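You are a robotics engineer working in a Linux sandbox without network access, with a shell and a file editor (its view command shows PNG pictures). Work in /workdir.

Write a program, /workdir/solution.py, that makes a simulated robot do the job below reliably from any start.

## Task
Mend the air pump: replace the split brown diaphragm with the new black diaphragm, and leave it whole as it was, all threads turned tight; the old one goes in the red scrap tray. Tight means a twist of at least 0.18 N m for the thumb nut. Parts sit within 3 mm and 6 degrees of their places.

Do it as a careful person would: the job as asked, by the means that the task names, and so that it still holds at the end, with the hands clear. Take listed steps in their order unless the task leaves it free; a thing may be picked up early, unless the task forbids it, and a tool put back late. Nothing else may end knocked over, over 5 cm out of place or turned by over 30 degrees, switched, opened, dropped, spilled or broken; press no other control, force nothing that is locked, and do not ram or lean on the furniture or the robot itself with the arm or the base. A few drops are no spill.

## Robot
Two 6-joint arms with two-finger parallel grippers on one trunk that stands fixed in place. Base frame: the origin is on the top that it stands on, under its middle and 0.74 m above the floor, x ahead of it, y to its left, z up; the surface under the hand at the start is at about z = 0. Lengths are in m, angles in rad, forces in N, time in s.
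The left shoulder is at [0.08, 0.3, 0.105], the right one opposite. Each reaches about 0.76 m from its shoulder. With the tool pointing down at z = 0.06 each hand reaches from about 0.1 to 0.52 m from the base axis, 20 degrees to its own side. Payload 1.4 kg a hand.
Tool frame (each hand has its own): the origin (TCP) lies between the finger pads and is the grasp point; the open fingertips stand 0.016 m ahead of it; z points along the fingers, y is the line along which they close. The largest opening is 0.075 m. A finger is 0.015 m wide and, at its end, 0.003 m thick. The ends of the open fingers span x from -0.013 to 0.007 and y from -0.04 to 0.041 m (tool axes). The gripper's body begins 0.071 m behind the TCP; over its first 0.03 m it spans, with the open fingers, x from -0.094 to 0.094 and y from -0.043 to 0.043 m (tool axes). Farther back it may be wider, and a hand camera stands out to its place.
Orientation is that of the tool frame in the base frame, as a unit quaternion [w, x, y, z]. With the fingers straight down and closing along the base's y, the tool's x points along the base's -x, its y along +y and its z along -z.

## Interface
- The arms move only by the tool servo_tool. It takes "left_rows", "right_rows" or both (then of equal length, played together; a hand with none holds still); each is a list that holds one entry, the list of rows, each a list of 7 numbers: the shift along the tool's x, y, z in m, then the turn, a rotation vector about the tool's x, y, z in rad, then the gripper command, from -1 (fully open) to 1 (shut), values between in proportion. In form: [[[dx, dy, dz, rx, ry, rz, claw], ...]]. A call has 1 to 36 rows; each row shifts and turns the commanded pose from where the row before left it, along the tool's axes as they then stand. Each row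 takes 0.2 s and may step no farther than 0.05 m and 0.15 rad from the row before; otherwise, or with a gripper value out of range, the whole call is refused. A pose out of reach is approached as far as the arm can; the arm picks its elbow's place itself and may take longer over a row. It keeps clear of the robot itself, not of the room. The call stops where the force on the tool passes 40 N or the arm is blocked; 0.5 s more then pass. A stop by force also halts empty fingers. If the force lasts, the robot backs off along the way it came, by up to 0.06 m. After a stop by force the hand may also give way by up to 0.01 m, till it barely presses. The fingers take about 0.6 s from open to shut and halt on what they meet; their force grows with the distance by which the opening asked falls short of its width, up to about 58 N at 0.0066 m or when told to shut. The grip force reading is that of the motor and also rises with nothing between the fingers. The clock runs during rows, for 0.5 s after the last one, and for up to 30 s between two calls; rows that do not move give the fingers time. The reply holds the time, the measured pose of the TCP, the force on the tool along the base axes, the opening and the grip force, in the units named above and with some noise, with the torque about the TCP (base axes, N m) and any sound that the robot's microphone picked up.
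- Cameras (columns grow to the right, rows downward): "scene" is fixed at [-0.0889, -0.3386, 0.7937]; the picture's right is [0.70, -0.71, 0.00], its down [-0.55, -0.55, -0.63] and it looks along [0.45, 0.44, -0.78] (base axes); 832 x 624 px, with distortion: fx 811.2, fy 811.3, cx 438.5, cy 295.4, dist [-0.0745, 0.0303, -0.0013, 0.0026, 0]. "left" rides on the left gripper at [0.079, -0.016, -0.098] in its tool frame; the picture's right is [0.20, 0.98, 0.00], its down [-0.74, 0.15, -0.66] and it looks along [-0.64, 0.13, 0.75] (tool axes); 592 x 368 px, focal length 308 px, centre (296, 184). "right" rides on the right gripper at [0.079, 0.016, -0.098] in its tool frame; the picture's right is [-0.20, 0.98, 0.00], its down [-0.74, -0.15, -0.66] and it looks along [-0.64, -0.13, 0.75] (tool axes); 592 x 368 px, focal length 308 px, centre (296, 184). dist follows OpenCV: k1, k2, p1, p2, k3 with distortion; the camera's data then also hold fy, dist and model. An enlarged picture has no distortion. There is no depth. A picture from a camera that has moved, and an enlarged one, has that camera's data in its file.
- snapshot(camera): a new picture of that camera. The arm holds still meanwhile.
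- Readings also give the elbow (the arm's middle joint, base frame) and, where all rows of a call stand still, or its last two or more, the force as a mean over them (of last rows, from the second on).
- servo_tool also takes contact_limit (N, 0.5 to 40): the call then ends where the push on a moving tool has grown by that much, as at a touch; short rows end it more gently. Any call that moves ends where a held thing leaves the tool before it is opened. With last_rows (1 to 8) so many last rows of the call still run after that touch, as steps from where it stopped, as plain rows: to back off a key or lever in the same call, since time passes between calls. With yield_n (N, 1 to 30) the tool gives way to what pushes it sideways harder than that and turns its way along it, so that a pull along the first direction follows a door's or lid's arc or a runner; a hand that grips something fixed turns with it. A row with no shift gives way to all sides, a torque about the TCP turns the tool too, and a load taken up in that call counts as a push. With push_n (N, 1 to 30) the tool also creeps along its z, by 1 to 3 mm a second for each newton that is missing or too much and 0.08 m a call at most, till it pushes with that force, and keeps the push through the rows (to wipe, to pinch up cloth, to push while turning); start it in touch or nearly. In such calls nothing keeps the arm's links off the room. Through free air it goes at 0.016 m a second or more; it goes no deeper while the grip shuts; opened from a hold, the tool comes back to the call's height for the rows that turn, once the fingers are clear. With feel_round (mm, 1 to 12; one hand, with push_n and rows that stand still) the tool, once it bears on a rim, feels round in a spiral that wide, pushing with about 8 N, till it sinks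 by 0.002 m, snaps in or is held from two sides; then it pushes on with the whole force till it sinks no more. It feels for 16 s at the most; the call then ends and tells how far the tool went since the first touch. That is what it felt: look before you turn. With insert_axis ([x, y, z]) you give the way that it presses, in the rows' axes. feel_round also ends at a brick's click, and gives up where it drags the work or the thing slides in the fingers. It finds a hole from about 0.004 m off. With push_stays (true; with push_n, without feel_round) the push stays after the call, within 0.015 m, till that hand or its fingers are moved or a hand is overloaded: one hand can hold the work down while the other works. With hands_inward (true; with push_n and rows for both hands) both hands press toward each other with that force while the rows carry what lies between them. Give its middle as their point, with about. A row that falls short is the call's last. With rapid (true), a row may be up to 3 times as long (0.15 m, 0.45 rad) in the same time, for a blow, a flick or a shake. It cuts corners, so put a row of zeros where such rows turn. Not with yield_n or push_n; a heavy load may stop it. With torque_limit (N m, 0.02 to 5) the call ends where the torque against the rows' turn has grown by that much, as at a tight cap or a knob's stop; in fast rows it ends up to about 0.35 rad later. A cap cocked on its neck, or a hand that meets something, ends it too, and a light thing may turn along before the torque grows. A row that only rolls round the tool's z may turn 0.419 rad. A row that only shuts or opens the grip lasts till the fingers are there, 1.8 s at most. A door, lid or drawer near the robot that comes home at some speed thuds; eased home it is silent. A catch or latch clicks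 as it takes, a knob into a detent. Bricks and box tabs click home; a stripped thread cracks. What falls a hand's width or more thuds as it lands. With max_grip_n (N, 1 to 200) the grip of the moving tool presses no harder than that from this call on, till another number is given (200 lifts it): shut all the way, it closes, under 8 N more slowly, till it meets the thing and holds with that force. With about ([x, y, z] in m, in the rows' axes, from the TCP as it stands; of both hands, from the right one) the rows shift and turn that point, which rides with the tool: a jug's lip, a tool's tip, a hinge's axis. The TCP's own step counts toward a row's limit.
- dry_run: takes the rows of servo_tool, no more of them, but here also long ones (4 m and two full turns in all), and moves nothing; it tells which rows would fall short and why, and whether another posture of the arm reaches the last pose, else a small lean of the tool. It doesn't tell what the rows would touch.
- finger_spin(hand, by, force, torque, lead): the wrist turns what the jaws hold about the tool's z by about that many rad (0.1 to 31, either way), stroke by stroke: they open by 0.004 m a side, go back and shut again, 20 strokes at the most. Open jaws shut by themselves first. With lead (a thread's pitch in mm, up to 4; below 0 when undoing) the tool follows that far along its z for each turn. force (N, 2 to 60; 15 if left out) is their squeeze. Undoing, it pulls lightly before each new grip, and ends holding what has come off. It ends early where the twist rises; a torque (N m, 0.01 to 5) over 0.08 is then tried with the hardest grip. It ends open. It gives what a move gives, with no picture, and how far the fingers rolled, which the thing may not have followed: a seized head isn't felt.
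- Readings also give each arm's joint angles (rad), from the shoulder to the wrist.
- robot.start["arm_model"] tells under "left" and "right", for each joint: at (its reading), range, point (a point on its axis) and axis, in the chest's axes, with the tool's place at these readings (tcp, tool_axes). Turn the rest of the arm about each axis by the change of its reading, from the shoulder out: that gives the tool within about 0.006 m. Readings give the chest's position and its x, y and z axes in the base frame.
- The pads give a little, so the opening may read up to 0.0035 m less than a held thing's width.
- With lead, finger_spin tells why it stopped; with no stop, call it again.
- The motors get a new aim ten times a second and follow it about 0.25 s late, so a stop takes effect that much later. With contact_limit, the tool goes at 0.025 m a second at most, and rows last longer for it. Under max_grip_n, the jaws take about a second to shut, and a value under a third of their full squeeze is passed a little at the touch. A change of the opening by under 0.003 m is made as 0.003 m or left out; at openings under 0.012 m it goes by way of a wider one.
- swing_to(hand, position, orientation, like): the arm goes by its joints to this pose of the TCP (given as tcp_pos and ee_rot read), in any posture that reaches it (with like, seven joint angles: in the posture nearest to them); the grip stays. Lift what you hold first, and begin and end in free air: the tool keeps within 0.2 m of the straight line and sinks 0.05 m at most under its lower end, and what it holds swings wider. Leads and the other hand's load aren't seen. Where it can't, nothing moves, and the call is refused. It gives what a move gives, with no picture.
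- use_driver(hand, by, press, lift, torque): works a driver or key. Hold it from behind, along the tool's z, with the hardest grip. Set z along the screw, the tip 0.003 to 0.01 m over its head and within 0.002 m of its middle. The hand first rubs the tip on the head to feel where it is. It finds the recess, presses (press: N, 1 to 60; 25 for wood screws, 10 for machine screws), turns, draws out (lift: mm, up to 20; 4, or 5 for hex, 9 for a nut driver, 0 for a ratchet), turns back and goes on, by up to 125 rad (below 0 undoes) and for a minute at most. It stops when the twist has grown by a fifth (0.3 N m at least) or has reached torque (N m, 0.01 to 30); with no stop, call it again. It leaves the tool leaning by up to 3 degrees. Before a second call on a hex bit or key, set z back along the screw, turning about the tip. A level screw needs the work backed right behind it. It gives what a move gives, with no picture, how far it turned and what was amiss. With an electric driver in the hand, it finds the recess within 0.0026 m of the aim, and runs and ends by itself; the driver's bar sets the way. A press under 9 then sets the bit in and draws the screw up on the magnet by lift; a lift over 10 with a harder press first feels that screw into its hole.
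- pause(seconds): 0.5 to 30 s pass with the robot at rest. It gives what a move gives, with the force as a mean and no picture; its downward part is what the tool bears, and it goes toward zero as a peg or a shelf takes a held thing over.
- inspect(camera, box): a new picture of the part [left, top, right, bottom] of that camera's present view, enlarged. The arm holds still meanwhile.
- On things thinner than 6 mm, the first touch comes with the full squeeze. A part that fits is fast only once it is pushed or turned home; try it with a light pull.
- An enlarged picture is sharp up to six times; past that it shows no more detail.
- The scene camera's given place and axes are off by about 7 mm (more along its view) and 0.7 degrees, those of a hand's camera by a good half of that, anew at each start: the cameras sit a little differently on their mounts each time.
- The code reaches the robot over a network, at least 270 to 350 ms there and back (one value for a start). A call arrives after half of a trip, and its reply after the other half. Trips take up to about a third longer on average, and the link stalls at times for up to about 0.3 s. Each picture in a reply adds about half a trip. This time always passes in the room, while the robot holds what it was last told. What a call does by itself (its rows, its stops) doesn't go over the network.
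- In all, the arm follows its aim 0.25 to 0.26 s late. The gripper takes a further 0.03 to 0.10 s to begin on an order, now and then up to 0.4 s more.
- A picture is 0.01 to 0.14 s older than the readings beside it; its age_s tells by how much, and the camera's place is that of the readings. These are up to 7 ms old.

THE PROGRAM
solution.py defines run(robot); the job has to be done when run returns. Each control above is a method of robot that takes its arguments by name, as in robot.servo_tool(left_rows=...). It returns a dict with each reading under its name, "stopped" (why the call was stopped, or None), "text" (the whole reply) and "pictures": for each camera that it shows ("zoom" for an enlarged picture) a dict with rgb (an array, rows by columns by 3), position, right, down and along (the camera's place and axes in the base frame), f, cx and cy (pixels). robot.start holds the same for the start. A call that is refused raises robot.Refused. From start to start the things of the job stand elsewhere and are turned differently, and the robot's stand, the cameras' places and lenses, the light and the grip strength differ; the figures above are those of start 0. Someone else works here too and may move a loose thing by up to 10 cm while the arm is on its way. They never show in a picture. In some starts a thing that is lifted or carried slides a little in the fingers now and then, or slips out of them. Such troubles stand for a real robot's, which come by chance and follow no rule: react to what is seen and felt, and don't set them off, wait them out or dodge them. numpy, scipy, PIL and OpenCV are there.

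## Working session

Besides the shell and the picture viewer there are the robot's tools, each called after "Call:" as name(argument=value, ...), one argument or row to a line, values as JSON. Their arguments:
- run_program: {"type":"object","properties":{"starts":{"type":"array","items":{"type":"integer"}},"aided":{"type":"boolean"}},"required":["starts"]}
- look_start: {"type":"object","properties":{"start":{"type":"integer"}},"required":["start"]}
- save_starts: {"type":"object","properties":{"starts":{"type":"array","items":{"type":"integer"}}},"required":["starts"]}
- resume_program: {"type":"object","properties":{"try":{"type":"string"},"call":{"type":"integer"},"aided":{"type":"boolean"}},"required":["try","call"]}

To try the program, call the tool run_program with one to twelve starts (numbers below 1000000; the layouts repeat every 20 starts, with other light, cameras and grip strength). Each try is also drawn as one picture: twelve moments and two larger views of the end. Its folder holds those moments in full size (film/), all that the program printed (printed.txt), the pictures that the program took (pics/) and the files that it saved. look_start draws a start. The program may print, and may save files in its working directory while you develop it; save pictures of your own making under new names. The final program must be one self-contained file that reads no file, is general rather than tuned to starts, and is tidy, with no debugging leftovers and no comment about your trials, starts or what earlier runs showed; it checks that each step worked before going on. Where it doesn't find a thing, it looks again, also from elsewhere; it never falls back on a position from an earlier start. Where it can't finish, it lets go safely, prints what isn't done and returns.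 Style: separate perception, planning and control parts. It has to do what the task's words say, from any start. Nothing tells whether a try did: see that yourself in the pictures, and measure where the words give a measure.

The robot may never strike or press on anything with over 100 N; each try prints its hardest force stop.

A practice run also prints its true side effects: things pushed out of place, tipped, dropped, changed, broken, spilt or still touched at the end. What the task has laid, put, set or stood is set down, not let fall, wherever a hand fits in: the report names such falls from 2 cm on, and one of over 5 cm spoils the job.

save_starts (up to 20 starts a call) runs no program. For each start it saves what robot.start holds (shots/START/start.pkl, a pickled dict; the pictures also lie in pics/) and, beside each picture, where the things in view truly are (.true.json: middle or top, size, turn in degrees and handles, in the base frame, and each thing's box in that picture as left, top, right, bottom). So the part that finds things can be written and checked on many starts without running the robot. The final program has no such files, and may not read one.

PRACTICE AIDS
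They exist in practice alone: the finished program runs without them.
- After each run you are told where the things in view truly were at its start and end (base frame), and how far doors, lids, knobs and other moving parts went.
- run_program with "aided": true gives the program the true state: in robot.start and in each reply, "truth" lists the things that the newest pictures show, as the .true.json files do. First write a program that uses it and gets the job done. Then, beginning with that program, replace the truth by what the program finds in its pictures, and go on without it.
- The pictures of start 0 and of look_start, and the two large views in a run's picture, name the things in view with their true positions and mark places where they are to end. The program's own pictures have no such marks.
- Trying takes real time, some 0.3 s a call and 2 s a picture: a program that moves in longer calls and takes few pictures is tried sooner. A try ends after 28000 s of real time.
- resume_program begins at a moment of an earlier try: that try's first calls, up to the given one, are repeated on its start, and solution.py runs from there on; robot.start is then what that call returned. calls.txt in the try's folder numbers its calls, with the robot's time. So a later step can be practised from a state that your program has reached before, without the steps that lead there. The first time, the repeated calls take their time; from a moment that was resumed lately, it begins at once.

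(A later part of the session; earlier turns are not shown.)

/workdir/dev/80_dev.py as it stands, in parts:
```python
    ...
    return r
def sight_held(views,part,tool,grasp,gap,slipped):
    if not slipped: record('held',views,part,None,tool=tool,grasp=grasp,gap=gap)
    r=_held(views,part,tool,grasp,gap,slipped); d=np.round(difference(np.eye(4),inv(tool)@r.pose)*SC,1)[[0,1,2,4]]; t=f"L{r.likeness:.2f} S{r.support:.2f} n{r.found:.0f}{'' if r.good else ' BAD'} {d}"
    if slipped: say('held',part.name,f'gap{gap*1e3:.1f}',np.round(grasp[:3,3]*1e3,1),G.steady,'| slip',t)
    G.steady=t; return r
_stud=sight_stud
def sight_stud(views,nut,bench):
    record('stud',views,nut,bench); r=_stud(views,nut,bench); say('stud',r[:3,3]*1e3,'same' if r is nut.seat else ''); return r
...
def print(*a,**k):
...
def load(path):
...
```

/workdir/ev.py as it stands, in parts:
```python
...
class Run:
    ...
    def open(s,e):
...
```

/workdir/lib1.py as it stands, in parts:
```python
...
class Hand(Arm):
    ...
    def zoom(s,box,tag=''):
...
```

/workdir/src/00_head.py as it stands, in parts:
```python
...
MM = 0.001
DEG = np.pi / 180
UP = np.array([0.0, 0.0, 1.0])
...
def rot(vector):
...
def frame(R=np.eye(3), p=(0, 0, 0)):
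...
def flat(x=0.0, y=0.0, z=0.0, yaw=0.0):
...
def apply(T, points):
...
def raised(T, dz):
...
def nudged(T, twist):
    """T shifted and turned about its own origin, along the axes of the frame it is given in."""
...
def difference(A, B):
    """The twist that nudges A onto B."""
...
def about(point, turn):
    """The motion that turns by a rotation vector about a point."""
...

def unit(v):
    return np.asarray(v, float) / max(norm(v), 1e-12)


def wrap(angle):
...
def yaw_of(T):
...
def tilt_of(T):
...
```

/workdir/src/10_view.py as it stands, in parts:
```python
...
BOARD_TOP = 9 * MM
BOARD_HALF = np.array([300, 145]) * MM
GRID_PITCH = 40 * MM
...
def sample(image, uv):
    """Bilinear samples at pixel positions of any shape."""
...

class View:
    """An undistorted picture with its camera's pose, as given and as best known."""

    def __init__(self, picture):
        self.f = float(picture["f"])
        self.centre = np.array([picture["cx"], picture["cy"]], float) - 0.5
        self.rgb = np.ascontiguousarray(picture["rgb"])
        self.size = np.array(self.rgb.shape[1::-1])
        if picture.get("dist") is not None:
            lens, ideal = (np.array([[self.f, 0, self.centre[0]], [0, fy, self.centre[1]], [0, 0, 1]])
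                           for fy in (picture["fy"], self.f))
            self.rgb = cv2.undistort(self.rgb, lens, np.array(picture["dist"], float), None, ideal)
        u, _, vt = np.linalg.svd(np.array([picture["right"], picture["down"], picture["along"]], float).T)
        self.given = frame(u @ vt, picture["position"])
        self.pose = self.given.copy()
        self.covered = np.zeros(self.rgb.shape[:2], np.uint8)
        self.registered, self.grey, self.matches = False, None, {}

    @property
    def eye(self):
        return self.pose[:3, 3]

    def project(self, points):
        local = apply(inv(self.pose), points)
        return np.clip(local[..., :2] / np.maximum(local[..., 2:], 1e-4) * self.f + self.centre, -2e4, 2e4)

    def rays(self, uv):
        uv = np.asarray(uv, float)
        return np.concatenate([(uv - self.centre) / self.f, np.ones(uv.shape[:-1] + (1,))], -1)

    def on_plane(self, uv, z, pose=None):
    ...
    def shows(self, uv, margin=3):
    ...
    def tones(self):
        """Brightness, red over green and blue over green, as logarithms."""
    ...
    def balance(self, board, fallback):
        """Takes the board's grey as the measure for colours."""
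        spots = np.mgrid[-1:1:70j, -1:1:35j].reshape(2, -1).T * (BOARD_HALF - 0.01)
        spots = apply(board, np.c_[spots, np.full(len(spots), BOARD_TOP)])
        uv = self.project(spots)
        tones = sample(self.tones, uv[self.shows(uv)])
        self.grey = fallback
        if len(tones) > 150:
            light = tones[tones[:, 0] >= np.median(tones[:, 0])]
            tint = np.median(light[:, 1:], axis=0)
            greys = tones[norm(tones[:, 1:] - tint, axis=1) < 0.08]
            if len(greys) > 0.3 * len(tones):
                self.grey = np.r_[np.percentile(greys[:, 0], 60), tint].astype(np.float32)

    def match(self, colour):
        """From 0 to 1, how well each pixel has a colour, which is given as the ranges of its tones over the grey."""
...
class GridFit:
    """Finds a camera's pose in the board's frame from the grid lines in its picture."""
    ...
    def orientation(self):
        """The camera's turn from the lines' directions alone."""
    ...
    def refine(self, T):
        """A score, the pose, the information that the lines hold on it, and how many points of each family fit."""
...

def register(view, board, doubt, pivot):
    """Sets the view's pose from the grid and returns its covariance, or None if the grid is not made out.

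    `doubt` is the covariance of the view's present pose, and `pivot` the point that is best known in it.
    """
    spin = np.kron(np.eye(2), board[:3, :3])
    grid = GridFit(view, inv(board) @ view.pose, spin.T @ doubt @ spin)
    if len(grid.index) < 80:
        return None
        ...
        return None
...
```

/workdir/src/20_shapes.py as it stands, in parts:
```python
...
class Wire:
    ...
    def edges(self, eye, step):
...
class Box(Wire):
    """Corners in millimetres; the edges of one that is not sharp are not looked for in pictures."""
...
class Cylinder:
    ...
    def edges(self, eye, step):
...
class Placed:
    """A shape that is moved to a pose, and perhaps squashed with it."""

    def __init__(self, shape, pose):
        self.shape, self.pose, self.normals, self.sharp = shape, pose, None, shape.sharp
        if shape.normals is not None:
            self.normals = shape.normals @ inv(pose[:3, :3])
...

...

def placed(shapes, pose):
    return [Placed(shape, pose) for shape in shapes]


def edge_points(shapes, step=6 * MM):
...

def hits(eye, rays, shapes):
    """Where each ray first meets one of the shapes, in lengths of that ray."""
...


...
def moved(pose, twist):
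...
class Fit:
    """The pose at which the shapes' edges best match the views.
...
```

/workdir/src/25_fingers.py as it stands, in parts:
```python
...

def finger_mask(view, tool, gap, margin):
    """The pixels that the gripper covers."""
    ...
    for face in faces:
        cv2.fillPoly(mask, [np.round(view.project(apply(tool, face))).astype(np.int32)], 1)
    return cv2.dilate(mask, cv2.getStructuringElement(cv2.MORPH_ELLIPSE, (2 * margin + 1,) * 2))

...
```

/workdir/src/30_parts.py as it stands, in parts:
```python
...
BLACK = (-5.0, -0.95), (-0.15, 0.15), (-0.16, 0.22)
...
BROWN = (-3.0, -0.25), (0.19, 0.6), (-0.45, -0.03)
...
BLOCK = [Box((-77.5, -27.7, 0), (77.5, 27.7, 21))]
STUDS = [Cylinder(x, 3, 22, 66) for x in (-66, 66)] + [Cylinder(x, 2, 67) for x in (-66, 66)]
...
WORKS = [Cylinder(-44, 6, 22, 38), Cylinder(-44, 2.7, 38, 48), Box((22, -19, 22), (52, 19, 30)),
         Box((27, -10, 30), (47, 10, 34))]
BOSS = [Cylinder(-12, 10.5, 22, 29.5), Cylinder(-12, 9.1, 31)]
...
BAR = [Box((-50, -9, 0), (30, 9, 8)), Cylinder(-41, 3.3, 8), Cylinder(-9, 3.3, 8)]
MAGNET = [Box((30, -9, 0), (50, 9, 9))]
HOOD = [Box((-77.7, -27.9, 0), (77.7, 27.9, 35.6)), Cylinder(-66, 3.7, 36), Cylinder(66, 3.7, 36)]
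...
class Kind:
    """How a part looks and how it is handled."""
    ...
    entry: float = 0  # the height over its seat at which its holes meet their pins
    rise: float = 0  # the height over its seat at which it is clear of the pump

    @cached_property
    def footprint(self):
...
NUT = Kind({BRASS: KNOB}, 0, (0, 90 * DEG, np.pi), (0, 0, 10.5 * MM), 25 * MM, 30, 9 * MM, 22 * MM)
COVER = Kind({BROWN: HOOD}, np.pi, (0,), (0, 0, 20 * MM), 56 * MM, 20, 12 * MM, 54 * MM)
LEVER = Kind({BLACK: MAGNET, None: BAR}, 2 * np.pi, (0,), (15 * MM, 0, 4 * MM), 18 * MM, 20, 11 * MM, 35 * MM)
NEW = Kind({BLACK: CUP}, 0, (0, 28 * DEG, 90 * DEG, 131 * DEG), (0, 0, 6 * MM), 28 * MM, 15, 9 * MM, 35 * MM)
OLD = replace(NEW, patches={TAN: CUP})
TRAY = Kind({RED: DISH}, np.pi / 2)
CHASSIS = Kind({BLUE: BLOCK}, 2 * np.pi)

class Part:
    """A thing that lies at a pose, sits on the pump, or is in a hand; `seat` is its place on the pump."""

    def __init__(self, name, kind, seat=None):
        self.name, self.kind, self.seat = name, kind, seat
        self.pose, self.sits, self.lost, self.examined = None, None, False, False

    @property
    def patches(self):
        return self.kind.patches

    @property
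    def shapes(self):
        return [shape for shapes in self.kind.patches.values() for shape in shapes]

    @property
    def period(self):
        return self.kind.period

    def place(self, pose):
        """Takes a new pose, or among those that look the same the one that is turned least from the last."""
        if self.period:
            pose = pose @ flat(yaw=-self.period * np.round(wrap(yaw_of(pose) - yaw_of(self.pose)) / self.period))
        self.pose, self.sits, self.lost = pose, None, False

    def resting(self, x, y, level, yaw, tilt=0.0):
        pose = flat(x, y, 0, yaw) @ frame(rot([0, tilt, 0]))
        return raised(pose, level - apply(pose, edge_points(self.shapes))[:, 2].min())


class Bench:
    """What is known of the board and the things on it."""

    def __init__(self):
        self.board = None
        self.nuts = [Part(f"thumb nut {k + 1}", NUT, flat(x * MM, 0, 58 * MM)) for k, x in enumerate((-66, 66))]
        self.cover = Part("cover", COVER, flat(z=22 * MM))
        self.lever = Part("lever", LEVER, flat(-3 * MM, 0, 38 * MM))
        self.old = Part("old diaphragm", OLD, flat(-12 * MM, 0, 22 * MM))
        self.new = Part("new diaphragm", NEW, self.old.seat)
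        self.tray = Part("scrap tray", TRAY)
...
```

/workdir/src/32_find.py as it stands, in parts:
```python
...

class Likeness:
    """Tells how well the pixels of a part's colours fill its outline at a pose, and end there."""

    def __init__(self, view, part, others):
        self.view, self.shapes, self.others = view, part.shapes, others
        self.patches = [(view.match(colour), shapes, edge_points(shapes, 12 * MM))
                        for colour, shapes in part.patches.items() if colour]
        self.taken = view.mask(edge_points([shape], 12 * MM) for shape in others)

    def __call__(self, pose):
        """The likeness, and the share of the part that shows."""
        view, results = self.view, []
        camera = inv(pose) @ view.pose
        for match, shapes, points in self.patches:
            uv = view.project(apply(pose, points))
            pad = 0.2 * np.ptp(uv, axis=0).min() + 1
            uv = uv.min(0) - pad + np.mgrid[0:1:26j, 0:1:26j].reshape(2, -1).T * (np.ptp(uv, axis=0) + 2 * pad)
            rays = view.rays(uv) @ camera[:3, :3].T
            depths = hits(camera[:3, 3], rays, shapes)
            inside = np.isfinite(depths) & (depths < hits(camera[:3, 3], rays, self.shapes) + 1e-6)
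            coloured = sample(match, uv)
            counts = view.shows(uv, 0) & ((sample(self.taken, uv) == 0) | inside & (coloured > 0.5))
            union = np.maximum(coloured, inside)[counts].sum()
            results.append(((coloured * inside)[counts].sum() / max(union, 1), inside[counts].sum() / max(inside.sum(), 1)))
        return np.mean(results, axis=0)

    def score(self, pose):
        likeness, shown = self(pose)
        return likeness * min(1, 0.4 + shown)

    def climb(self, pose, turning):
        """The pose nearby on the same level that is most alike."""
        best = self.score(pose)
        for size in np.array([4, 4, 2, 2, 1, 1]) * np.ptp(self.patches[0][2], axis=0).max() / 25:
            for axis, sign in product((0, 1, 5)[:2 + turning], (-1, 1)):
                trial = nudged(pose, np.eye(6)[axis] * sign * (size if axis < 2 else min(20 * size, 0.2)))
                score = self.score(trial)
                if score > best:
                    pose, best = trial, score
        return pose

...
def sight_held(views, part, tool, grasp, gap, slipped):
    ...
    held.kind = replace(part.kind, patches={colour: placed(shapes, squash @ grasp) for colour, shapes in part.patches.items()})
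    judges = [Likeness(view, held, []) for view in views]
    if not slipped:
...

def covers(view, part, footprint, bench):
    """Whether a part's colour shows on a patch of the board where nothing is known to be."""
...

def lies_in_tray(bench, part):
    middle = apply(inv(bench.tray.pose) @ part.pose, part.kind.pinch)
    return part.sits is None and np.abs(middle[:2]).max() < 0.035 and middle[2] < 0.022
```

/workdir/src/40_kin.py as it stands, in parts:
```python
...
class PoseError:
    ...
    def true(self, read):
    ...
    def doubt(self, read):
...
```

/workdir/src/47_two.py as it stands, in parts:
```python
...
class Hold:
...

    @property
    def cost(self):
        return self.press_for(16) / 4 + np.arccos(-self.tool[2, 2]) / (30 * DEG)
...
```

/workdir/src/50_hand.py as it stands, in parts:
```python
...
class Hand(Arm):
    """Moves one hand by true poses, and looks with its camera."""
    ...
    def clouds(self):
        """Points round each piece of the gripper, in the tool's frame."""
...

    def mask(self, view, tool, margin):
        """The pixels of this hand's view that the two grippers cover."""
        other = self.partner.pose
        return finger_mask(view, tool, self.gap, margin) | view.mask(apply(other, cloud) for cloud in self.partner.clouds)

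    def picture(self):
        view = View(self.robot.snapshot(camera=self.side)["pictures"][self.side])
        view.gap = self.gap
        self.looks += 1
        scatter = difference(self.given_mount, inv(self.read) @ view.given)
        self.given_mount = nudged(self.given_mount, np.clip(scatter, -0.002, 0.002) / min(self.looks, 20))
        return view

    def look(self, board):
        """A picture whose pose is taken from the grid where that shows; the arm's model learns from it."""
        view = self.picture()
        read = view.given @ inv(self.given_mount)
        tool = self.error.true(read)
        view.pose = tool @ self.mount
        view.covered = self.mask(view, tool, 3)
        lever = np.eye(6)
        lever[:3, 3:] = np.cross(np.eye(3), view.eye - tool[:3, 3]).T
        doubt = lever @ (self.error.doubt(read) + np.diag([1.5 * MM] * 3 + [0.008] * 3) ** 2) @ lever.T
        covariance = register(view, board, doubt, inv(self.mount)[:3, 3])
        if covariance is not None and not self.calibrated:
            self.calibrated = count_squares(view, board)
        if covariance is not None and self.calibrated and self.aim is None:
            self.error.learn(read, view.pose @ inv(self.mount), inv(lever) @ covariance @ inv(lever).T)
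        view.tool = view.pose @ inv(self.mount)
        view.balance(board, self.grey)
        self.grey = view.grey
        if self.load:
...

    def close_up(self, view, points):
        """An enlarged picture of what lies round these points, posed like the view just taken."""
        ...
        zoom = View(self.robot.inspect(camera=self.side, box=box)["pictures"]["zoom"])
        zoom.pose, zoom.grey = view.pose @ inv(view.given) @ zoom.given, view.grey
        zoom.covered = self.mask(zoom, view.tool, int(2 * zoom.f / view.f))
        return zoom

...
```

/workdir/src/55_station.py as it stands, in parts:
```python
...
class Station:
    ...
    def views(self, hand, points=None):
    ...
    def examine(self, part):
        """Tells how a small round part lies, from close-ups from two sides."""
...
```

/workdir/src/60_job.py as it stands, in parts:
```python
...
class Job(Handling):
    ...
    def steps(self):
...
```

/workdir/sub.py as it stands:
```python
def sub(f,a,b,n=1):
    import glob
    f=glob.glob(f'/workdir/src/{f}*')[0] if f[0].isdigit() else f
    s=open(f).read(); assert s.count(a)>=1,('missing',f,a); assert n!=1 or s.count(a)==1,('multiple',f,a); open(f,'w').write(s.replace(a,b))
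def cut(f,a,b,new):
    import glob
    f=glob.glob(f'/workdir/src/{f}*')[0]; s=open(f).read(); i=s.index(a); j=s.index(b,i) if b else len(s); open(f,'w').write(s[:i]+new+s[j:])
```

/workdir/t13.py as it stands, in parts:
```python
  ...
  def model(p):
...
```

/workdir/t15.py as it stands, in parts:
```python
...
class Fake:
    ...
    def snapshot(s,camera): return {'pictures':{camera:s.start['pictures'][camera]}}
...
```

View /workdir/v/a.png

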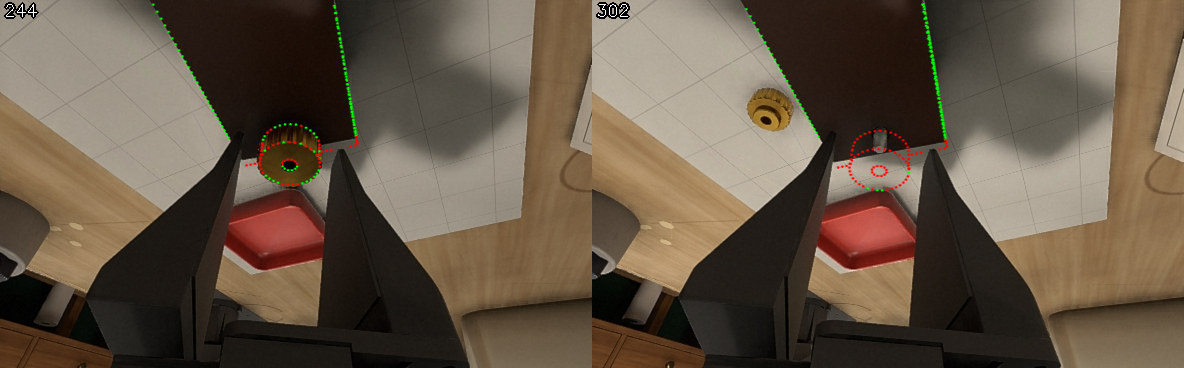

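```bash
cd /workdir; cp -r src /tmp/src_ctx8_start
cat > src/22_board.py <<'EOF'


# ======================================================================================
# Perception: the board
# ======================================================================================

BOARD = [Box((-300, -145, 0), (300, 145, 9))]
BOARD_YAW = -90 * DEG  # its long side faces the robot, more or less


def rim_score(view, board):
    """The length of rim along which the board, at this pose, is seen to be greyer than the table."""
    step, score = 5 * MM, 0.0
    for axis, side in product((0, 1), (-1, 1)):
        outward, run = np.eye(3)[axis] * side, np.arange(-BOARD_HALF[1 - axis], BOARD_HALF[1 - axis], step)
        rim = outward * BOARD_HALF[axis] + run[:, None] * np.eye(3)[1 - axis] + UP * BOARD_TOP
        inner, outer = view.project(apply(board, [rim - 7 * MM * outward, rim + 12 * MM * outward]))
        shown = view.shows(inner) & view.shows(outer) & (norm(apply(board, rim) - view.eye, axis=1) < 0.55)
        greyer = (sample(view.tones, inner) - sample(view.tones, outer)) @ [0, -1, 1]
        score += step * np.clip(greyer[shown] / 0.2 - 0.3, -0.3, 0.7).sum()
    return score


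def find_board(view):
    """Registers a view to the grid under it, and returns the board's pose if its rim tells which squares these are."""
    grid = flat(*view.on_plane(view.centre, BOARD_TOP)[:2], 0, BOARD_YAW)
    view.doubt = view.doubt + np.diag([GRID_PITCH / 2] * 2 + [0] * 3 + [0.06]) ** 2
    if register(view, grid):
        boards = [grid @ flat(x * GRID_PITCH, y * GRID_PITCH) for x in range(-12, 13) for y in range(-6, 7)]
        scores = np.array([rim_score(view, board) for board in boards])
        second, first = scores.argsort()[-2:]
        if scores[first] > max(scores[second] + 0.04, 0.12):
            return boards[first]
    return None
EOF
cat > /tmp/e.py <<'EOF'
from sub import *
cut('10','class View:','    @property\n    def eye','''class View:
    """A picture from a hand's camera, with the camera's pose as given and as best known.

    `doubt` is the covariance of that pose, and `mount` the camera's pose in the frame of the tool.
    """

    def __init__(self, picture):
        self.f = float(picture["f"])
        self.centre = np.array([picture["cx"], picture["cy"]], float) - 0.5
        self.rgb = np.ascontiguousarray(picture["rgb"])
        self.size = np.array(self.rgb.shape[1::-1])
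        u, _, vt = np.linalg.svd(np.array([picture["right"], picture["down"], picture["along"]], float).T)
        self.given = frame(u @ vt, picture["position"])
        self.pose, self.doubt, self.mount = self.given.copy(), None, None
        self.covered = np.zeros(self.rgb.shape[:2], np.uint8)
        self.gap, self.grey, self.matches = None, None, {}

    @property
    def tool(self):
        return self.pose @ inv(self.mount)

''')
cut('10','def register(',None,'''def register(view, board):
    """Sets the view's pose and doubt from the grid; returns whether that was made out."""
    spin, pivot = np.kron(np.eye(2), board[:3, :3]), inv(view.mount)[:3, 3]
    grid = GridFit(view, inv(board) @ view.pose, spin.T @ view.doubt @ spin)
    if len(grid.index) < 80:
        return False
    starts = grid.guess, grid.placed(grid.guess[:3, :3], pivot), grid.placed(grid.orientation(), pivot)
    _, T, information, counts = max((grid.refine(start) for start in starts), key=lambda result: result[0])
    off = difference(grid.guess, T)
    if counts.min() < 40 or counts.sum() < 0.4 * len(grid.index) or off @ grid.prior @ off > 60:
        return False
    view.pose, view.doubt = board @ T, spin @ inv(information + 0.01 * grid.prior) @ spin.T
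    return True
''')
sub('00','''def unit(v):''','''def carried(covariance, offset):
    """The covariance of a pose, for one that rides with it at this offset."""
    lever = np.eye(6)
    lever[:3, 3:] = np.cross(np.eye(3), offset).T
    return lever @ covariance @ lever.T


def unit(v):''')
cut('50','    def picture(self):','    def close_up(','''    def picture(self):
        """A picture that is posed by the arm's model."""
        view = View(self.robot.snapshot(camera=self.side)["pictures"][self.side])
        self.looks += 1
        scatter = difference(self.given_mount, inv(self.read) @ view.given)
        self.given_mount = nudged(self.given_mount, np.clip(scatter, -0.002, 0.002) / min(self.looks, 20))
        read = view.given @ inv(self.given_mount)
        view.pose, view.mount, view.gap = self.error.true(read) @ self.mount, self.mount, self.gap
        view.doubt = carried(self.error.doubt(read) + np.diag([1.5 * MM] * 3 + [0.008] * 3) ** 2, view.eye - view.tool[:3, 3])
        view.covered = self.mask(view, 3)
        return view

    def learn(self, view):
        self.error.learn(view.given @ inv(self.given_mount), view.tool, carried(view.doubt, view.tool[:3, 3] - view.eye))

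    def look(self, board):
        """A picture whose pose is taken from the grid where that shows; the arm's model learns from it."""
        view = self.picture()
        if register(view, board) and self.aim is None:
            self.learn(view)
        self.grey = view.balance(board, self.grey)
        if self.load:
            self.load.pose = view.tool @ self.grasp
        return view

''')
sub('50','''        zoom.pose, zoom.grey = view.pose @ inv(view.given) @ zoom.given, view.grey
        zoom.covered = self.mask(zoom, view.tool, int(2 * zoom.f / view.f))''','''        zoom.pose, zoom.grey = view.pose @ inv(view.given) @ zoom.given, view.grey
        zoom.mount = inv(view.tool) @ zoom.pose
        zoom.covered = self.mask(zoom, int(2 * zoom.f / view.f))''')
sub('50','''    def mask(self, view, tool, margin):''','''    def mask(self, view, margin):''')
sub('50','''finger_mask(view, tool, self.gap, margin)''','''finger_mask(view, self.gap, margin)''')
sub('25','''def finger_mask(view, tool, gap, margin):''','''def finger_mask(view, gap, margin):''')
sub('25','''view.project(apply(tool, face))''','''view.project(apply(view.tool, face))''')
sub('10','''        """Takes the board's grey as the measure for colours."""''','''        """Takes the board's grey as the measure for colours, and returns it."""''')
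sub('10','''                self.grey = np.r_[np.percentile(greys[:, 0], 60), tint].astype(np.float32)
''','''                self.grey = np.r_[np.percentile(greys[:, 0], 60), tint].astype(np.float32)
        return self.grey
''')
EOF
python3 /tmp/e.py; cat > t52.py <<'EOF'
import os; os.environ['OMP_NUM_THREADS']='1'
import glob,pickle,json,time,types
exec(''.join(open(f).read() for f in sorted(glob.glob('/workdir/src/*.py'))))
np.set_printoptions(precision=1,suppress=True,linewidth=200)
out=[];E=[]
for s in range(60):
    st=pickle.load(open(f'shots/{s}/start.pkl','rb'))
    d={t['name']:t for c in('left','right','scene') for t in json.load(open(f'shots/{s}/pics/000_{c}.true.json'))['things']}
    b=d['grey project board']; B=flat(*b['centre'][:2],0,b['yaw']*DEG)
    rb=types.SimpleNamespace(start=st,snapshot=lambda camera:st)
    hs=[Hand(rb,k) for k in('left','right')]; hs[0].partner,hs[1].partner=hs[::-1]
    for h in hs:
        v=h.picture(); before=v.tool; g=flat(*v.on_plane(v.centre,BOARD_TOP)[:2],0,BOARD_YAW); d0=v.doubt
        r=find_board(v); reg=not np.allclose(before,v.tool)
        if r is None: out.append(f"{s}{h.side[0]}:{'rim' if reg else 'grid'}({(inv(B)@before)[0,3]:.2f})")
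        else:
            e=difference(before,B@inv(r)@v.tool)*[1e3,1e3,1e3,57.3,57.3,57.3]; E.append(e)
            if np.abs(e[:2]).max()>16: print('WRONG',s,h.side,e)
print(' '.join(out)); print(len(E),np.mean(E,0),np.std(E,0),np.abs(E).max(0))
EOF
time python3 t52.py
```

```text
1r:rim(0.38) 2r:rim(0.40) 3l:rim(-0.20) 11l:rim(-0.41) 12l:grid(-0.52) 13r:rim(0.39) 15r:rim(0.40) 17l:rim(-0.45) 19l:grid(-0.49) 21r:rim(0.38) 23l:rim(-0.20) 30r:rim(0.35) 31l:rim(-0.41) 32l:grid(-0.52) 33r:rim(0.39) 35r:rim(0.40) 37l:rim(-0.45) 39l:grid(-0.49) 41r:rim(0.38) 43l:rim(-0.20) 51l:rim(-0.41) 52l:grid(-0.52) 53r:rim(0.39) 55r:rim(0.40) 57l:rim(-0.45) 59l:grid(-0.49)
94 [ 6.8  0.   3.7 -0.5 -2.1  0.1] [3.4 3.1 4.2 1.1 2.8 2.5] [14.7  7.1 13.   3.1  7.7  6.5]
real	0m30.212s
user	0m29.786s
sys	0m0.328s
```

```bash
cd /workdir
cat > /tmp/e.py <<'EOF'
from sub import *
sub('20','''    def __init__(self, shape, pose):
        self.shape, self.pose, self.normals, self.sharp = shape, pose, None, shape.sharp
''','''    def __init__(self, shape, pose, sharp=True):
        self.shape, self.pose, self.normals, self.sharp = shape, pose, None, shape.sharp and sharp
''')
sub('20','''def placed(shapes, pose):
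    return [Placed(shape, pose) for shape in shapes]
''','''def placed(shapes, pose, sharp=True):
    return [Placed(shape, pose, sharp) for shape in shapes]
''')
sub('20','''def hits(eye, rays, shapes):''','''def clouds(shapes):
    return [edge_points([shape], 12 * MM) for shape in shapes]


def hits(eye, rays, shapes):''')
cut('30','class Part:',None,'''class Part:
    """A thing that lies at a pose, sits on the pump, or is in a hand.

    `seat` is its place on the pump and `sits` where it is there, both in the pump's frame. A part is `lost` while its
    pose is only a guess, and `astray` from when it gets lost till it is set down again.
    """

    def __init__(self, name, kind, seat=None, sits=False):
        self.name, self.kind, self.seat = name, kind, seat
        self.pose, self.sits, self.lost, self.astray = None, seat if sits else None, not sits, False

    @property
    def patches(self):
        return self.kind.patches

    @property
    def shapes(self):
        return [shape for shapes in self.kind.patches.values() for shape in shapes]

    @property
    def period(self):
        return self.kind.period

    def place(self, pose):
        """Takes a new pose, or among those that look the same the one that is turned least from the last."""
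        if self.period and self.pose is not None:
            pose = pose @ flat(yaw=-self.period * np.round(wrap(yaw_of(pose) - yaw_of(self.pose)) / self.period))
        self.pose, self.sits, self.lost = pose, None, False

    def resting(self, tilt=0.0):
        """Its pose when it lies over the origin."""
        pose = frame(rot([0, tilt, 0]))
        return raised(pose, -apply(pose, edge_points(self.shapes))[:, 2].min())


class Bench:
    """What is known of the board and the things on it."""

    def __init__(self):
        self.board = None
        self.nuts = [Part(f"thumb nut {k + 1}", NUT, flat(x * MM, 0, 58 * MM), sits=True) for k, x in enumerate((-66, 66))]
        self.cover = Part("cover", COVER, flat(z=22 * MM), sits=True)
        self.lever = Part("lever", LEVER, flat(-3 * MM, 0, 38 * MM), sits=True)
        self.old = Part("old diaphragm", OLD, flat(-12 * MM, 0, 22 * MM), sits=True)
        self.new = Part("new diaphragm", NEW, self.old.seat)
        self.tray = Part("scrap tray", TRAY)
        self.pump = Pump(self)
        self.parts = [self.pump, self.tray, *self.nuts, self.cover, self.lever, self.old, self.new]

    def pose_of(self, part):
        return part.pose if part.sits is None else self.pump.pose @ part.sits

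    def turn_round(self):
        """Takes the pump's other end for the one with the coil."""
        self.pump.pose = self.pump.pose @ flat(yaw=np.pi)
        for part in (*self.nuts, self.cover):
            part.seat = flat(yaw=np.pi) @ part.seat

    def loose(self, *left_out):
        """The other things whose places are known; what sits on the pump counts with it."""
        return [part for part in self.parts if part not in left_out and part.sits is None and not part.lost]

    def things(self, *left_out):
        return [placed(part.shapes_without(left_out) if part is self.pump else part.shapes, part.pose)
                for part in self.loose(*left_out)]

    def others(self, *left_out):
        return [shape for shapes in self.things(*left_out) for shape in shapes]

    def twins(self, part):
        """The shapes that have a part's colour but belong to other things."""
        known = self.loose(part) + self.pump.members([part]) * (not self.pump.lost and part is not self.pump)
        return [shape for other in known for colour in set(other.kind.patches) & set(part.patches) - {None}
                for shape in placed(other.kind.patches[colour], self.pose_of(other))]

    def levels(self, points, *left_out):
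        """The heights of what lies under these points."""
        eye = points.mean(0) + 20 * UP
        first = hits(eye, points * [1, 1, 0] - eye, placed(BOARD, self.board) + self.others(*left_out))
        return eye[2] * (1 - np.minimum(first, 1))


class Pump(Part):
    """The chassis with whatever sits on it; the nuts, which go up and down, do not count as its edges."""

    def __init__(self, bench):
        super().__init__("pump", CHASSIS)
        self.bench = bench

    @property
    def closed(self):
        return self.bench.cover.sits is not None

    @property
    def patches(self):
        return {BROWN: placed(HOOD, self.bench.cover.sits)} if self.closed else self.kind.patches

    @property
    def period(self):
        return np.pi if self.closed else self.kind.period

    @property
    def shapes(self):
        return self.shapes_without(())

    def members(self, left_out):
        """The parts on the pump that are not hidden under the cover."""
        bench = self.bench
        inner = [bench.lever, bench.old, bench.new] if not self.closed or bench.cover in left_out else []
        return [part for part in (*bench.nuts, bench.cover, *inner) if part.sits is not None and part not in left_out]

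    def shapes_without(self, left_out):
        members, shapes = self.members(left_out), BLOCK + STUDS
        if self.bench.cover not in members:
            shapes = shapes + WORKS + (BOSS if self.bench.old.sits is None and self.bench.new.sits is None else [])
        return shapes + [shape for part in members for shape in placed(part.shapes, part.sits, part.kind is not NUT)]
''')
sub('30','''    rise: float = 0  # the height over its seat at which it is clear of the pump
''','''    rise: float = 0  # the height over its seat at which it is clear of the pump
    slants: tuple = ((0, 0),)  # the rolls and pitches, in degrees, at which it may be propped on something
''')
sub('30','''COVER = Kind({BROWN: HOOD}, np.pi, (0,), (0, 0, 20 * MM), 56 * MM, 20, 12 * MM, 54 * MM)
LEVER = Kind({BLACK: MAGNET, None: BAR}, 2 * np.pi, (0,), (15 * MM, 0, 4 * MM), 18 * MM, 20, 11 * MM, 35 * MM)
''','''COVER = Kind({BROWN: HOOD}, np.pi, (0,), (0, 0, 20 * MM), 56 * MM, 20, 12 * MM, 54 * MM,
             ((0, 0), (0, 18), (0, -18), (25, 0), (-25, 0), (55, 0), (-55, 0), (90, 0)))
LEVER = Kind({BLACK: MAGNET, None: BAR}, 2 * np.pi, (0,), (15 * MM, 0, 4 * MM), 18 * MM, 20, 11 * MM, 35 * MM,
             ((0, 0), (0, 14), (0, -14), (0, 30), (0, -30)))
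''')
cut('32','class Likeness:','def sight_held(','''class Likeness:
    """Tells how well a part's colour fills its outline at a pose, and ends there."""
    SAMPLES = np.mgrid[0:1:26j, 0:1:26j].reshape(2, -1).T

    def __init__(self, views, part, bench=None):
        self.views, self.part, self.shapes = views, part, part.shapes
        self.others, twins = (bench.others(part), bench.twins(part)) if bench else ([], [])
        self.colour, self.patch = next(iter(part.patches.items()))
        self.points = edge_points(self.patch, 12 * MM)
        self.middle = (self.points.min(0) + self.points.max(0)) / 2 if part.period else np.array(part.kind.pinch)
        self.taken = [view.mask(clouds(self.others)) for view in views]
        self.explained = [cv2.dilate(view.mask(clouds(twins)), np.ones((7, 7), np.uint8)) for view in views]

    def in_view(self, pose, view, taken, explained):
        uv, camera = view.project(apply(pose, self.points)), inv(pose) @ view.pose
        pad = 0.2 * np.ptp(uv, axis=0).min() + 1
        uv = uv.min(0) - pad + self.SAMPLES * (np.ptp(uv, axis=0) + 2 * pad)
        rays = view.rays(uv) @ camera[:3, :3].T
        depths = hits(camera[:3, 3], rays, self.patch)
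        inside = np.isfinite(depths) & (depths < hits(camera[:3, 3], rays, self.shapes) + 1e-6)
        coloured, shown = sample(view.match(self.colour), uv), view.shows(uv, 0) & (sample(explained, uv) == 0)
        if self.colour == BLACK and (shown & inside).any() and (shown & ~inside).any():
            shades = sample(view.tones, uv)[:, 0]
            dark = np.percentile(shades[shown & inside], 65)
            step = max(np.percentile(shades[shown & ~inside], 35) - dark, 0.4)
            coloured = coloured * np.clip(2 - 3 * (shades - dark) / step, 0, 1)
        shown &= (sample(taken, uv) == 0) | inside & (coloured > 0.5)
        area = max((shown & inside).sum(), 1)
        fill, spill = coloured[shown & inside].sum() / area, coloured[shown & ~inside].sum() / area
        return fill / (1 + spill) ** 2 ** 0.5, (shown & inside).sum() / max(inside.sum(), 1)

    def __call__(self, pose):
        """The likeness, and the share of the part that shows in each view."""
        likeness, shown = np.array([self.in_view(pose, *view) for view in zip(self.views, self.taken, self.explained)]).T
        return likeness @ shown / max(shown.sum(), 1e-6), shown

    def score(self, pose):
        likeness, shown = self(pose)
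        return likeness * min(1, 0.4 + shown.mean())

    def climb(self, pose, axes):
        """The pose nearby that is most alike, after shifts along and turns about these of the six axes."""
        best, extent = self.score(pose), np.ptp(self.points, axis=0).max()
        for size, axis, sign in product(np.array([4, 4, 2, 2, 1, 1]) * extent / 30, axes, (-1, 1)):
            step = np.eye(3)[axis % 3] * sign * size
            trial = (flat(*step) if axis < 3 else about(apply(pose, self.middle), step * 2 / extent)) @ pose
            score = self.score(trial)
            if score > best:
                pose, best = trial, score
        return pose


class Sighting:
    """A part's pose, fitted to views from a guess, and how much speaks for it."""
    FLAT = 3 * MM, 3 * MM, 0, 0, 0, 0.04
    FREE = 3 * MM, 3 * MM, 3 * MM, 0.12, 0.12, 0.12

    def __init__(self, judge, guess, spread=None, start=None):
        spread = spread or (self.FREE if tilt_of(guess) > 1e-3 else self.FLAT)
        fit = Fit(judge.views, judge.shapes, guess, spread, judge.others, start)
        self.pose, self.support, self.found = fit.pose, fit.support, fit.found
        self.likeness, shown = judge(fit.pose)
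        self.shown = shown.mean()
        self.score = (self.likeness + self.support) * min(1, 0.4 + self.shown)
        alike = self.likeness > 0.4 and self.support > 0.25 and self.likeness + self.support > 0.9 and self.found > 10
        self.good = alike or self.support > 0.6 and self.found > 100


def best_of(sightings):
    return max((sighting for sighting in sightings if sighting and sighting.good), key=lambda s: s.score, default=None)


def blobs(judge, board):
    """The middles of the patches in the first view that have a part's colour and size and lie on or near the board."""
    view, found, middles = judge.views[0], [], []
    mask = (view.match(judge.colour) > 0.5) & (view.covered == 0) & (judge.explained[0] == 0)
    for shade in np.arange(-0.9, -2.8, -0.3) if judge.colour == BLACK else [np.inf]:
        darker = (mask & (view.tones[..., 0] < view.grey[0] + shade)).astype(np.uint8)
        _, _, stats, centres = cv2.connectedComponentsWithStats(cv2.morphologyEx(darker, cv2.MORPH_OPEN, np.ones((3, 3))))
        for area, centre in zip(stats[1:, cv2.CC_STAT_AREA], centres[1:]):
            spot = view.on_plane(centre, BOARD_TOP + judge.middle[2])
            x, y, _ = apply(inv(board), spot)
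            share = area / (np.ptp(judge.points, axis=0)[:2].prod() * (view.f / norm(spot - view.eye)) ** 2)
            if abs(x) < BOARD_HALF[0] + 0.12 and -0.17 - BOARD_HALF[1] < y < BOARD_HALF[1] + 0.05 and 0.12 < share < 4:
                found.append((abs(np.log(share)) + sample(judge.taken[0], centre[None])[0], np.sqrt(area), centre))
    for _, size, centre in sorted(found, key=lambda entry: entry[0]):
        if all(norm(centre - other) > size / 3 for other in middles):
            middles.append(centre)
    return middles[:8]


def turns(part, tilt):
    if part.period:
        return np.arange(0, part.period, 15 * DEG)
    return np.arange(12) * 30 * DEG if 0 < tilt < np.pi else [0.0]


def centred(judge, pose, point):
    return flat(*point - apply(pose, judge.middle)) @ pose


def lying_poses(judge, bench, pixel):
    """The poses at which a part could lie on something level, with its colour at this pixel of the first view."""
    part, heights = judge.part, np.arange(70) * MM
    for tilt in part.kind.tilts:
        lying = part.resting(tilt)
        spots = np.array([judge.views[0].on_plane(pixel, height + apply(lying, judge.middle)[2]) for height in heights])
        levels = bench.levels(spots, part)
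        for spot in spots[np.abs(levels - heights) < 0.5 * MM]:
            yield from (centred(judge, flat(yaw=yaw) @ lying, spot) for yaw in turns(part, tilt))


def propped_poses(judge, pixel, pose):
    """The poses of a part at any slant, at the height where the views agree best on what is at this pixel."""
    part = judge.part
    spots = [judge.views[0].on_plane(pixel, height) for height in np.arange(8, 100, 6) * MM]
    spot = max(spots, key=lambda spot: judge.score(centred(judge, pose, spot)))
    for tilt, (roll, pitch) in product(part.kind.tilts, part.kind.slants):
        slanted = frame(rot([0, tilt + pitch * DEG, 0]) @ rot([roll * DEG, 0, 0]))
        yield from (centred(judge, flat(yaw=yaw) @ slanted, spot) for yaw in turns(part, tilt))


def likeliest(judge, poses, count):
    """The best of the poses, with scores; by its edges too for a part that is not coloured all over."""
    def promise(pose):
        if None in judge.part.patches:
            fit = Fit(judge.views[:2], judge.shapes, pose, [2 * MM] * 2 + [0] * 3 + [0.1], reaches=(4, 2, 1))
            return judge.score(pose) / 2 + fit.support * min(1, fit.count / 30)
        return judge.score(pose)

    return sorted(((promise(pose), pose) for pose in poses), key=lambda entry: -entry[0])[:count]


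def leads(view, part, bench):
    """The points at which a part may be, to judge by one view, with scores."""
    judge = Likeness([view], part, bench)
    found = [entry for pixel in blobs(judge, bench.board) for entry in likeliest(judge, lying_poses(judge, bench, pixel), 1)]
    return [(score, apply(pose, part.kind.pinch)) for score, pose in found if score > 0.3]


def search(views, part, bench):
    """The best sighting of a part in the first view, judged by all views, if it is a convincing one."""
    judge, sightings = Likeness(views, part, bench), []
    ranked = [(likeliest(judge, lying_poses(judge, bench, pixel), 4), pixel) for pixel in blobs(judge, bench.board)]
    for entries, pixel in sorted((entry for entry in ranked if entry[0]), key=lambda entry: -entry[0][0][0])[:2]:
        propped = likeliest(judge, propped_poses(judge, pixel, entries[0][1]), 3) if part.kind.width else []
        for free, (_, pose) in [(False, entry) for entry in entries] + [(True, entry) for entry in propped]:
            axes = range(6) if free else (0, 1, 5)
            pose = judge.climb(pose, [axis for axis in axes if axis < 3 or None not in part.patches])
            sightings.append(Sighting(judge, pose, Sighting.FREE if free else None))
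            sightings[-1].score -= 0.1 * free + (0 if part.period else 0.6 * sightings[-1].support)
    return best_of(sighting for sighting in sightings if sighting.likeness > 0.5 and sighting.support > 0.4
                   and sighting.shown > 0.3)


def sight_again(views, part, bench):
    """A sighting of a loose part, or of the pump, about where it was."""
    judge = Likeness(views, part, bench)
    return (best_of([Sighting(judge, part.pose)])
            or best_of([Sighting(judge, judge.climb(part.pose, (0, 1)))]))


def sight_seated(views, part, bench):
    """The best sighting of a part on its pins, at any height."""
    guess, judge = raised(bench.pump.pose @ part.seat, 3 * MM), Likeness(views, part, bench)
    spread = (0.7 * MM, 0.7 * MM, 8 * MM, 0.01, 0.07, 0.015) if part.period else (0.5 * MM, 0.5 * MM, 8 * MM, 0.02, 0.02, 0)
    return best_of(Sighting(judge, guess, spread, raised(guess, dz * MM)) for dz in (-3, 0.5, 4, 8))


''')
cut('32','    judges = [Likeness(view, held','def sight_stud','''    judge = Likeness(views, held)
    if not slipped:
        return Sighting(judge, tool, (0.5 * MM, 0.7 * MM, 2 * MM, 0.01, 0.02, 0.015))
    along, swing = (3 * MM, 0.15) if part.period else (0.3 * MM, 0.03)
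    starts = [moved(tool, np.array([0, 0, z * MM, 0, k * swing, 0])) for z, k in ((4, 0), (8, 0), (-4, 0), (2, 1), (2, -1))]
    return max((Sighting(judge, tool, (along, 0.7 * MM, 6 * MM, 0.01, swing, 0.015), start) for start in starts),
               key=lambda sighting: sighting.score)


''')
cut('32','def covers(','def lies_in_tray','''def intruder(views, patch, bench):
    """A loose part that turns out to lie on a patch of the board which was thought to be bare."""
    view = views[0]
    bare = (view.mask([patch]) > 0) & (view.mask(clouds(bench.others())) == 0) & (view.covered == 0)
    for part in bench.loose():
        if bare.sum() > 50 and view.match(next(iter(part.patches)))[bare].mean() > 0.1:
            for score, point in leads(view, part, bench):
                if score > 0.55 and norm(point - patch.mean(0)) < 0.1 and norm(point - part.pose[:3, 3]) > 0.03:
                    return part
    return None


''')
sub('32','''def lies_in_tray(bench, part):
    middle = apply(inv(bench.tray.pose) @ part.pose, part.kind.pinch)
    return part.sits is None and np.abs(middle[:2]).max() < 0.035 and middle[2] < 0.022
''','''def lies_in_tray(bench, part):
    middle = apply(inv(bench.tray.pose) @ part.pose, part.kind.pinch)
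    return np.abs(middle[:2]).max() < 0.035 and middle[2] < 0.022
''')
sub('32',"fill / (1 + spill) ** 2 ** 0.5","fill / (1 + 1.4 * spill)")
EOF
python3 /tmp/e.py; grep -n "level(\|resting(\|examined\|judges\|limbs\|\.lay(" src/*.py | grep -v "^src/5[57]\|^src/60"
```

```text
src/30_parts.py:87:    def resting(self, tilt=0.0):
src/32_find.py:112:        lying = part.resting(tilt)
src/40_kin.py:143:    def limbs(self, read):
src/45_plan.py:161:    if gap < 0.02 or rim < 0.005 or bench.level(pose[:3, 3]) != BOARD_TOP:
src/45_plan.py:192:        lying = part.resting(0, 0, 0, 0, np.sign(lean) * tilt)
```

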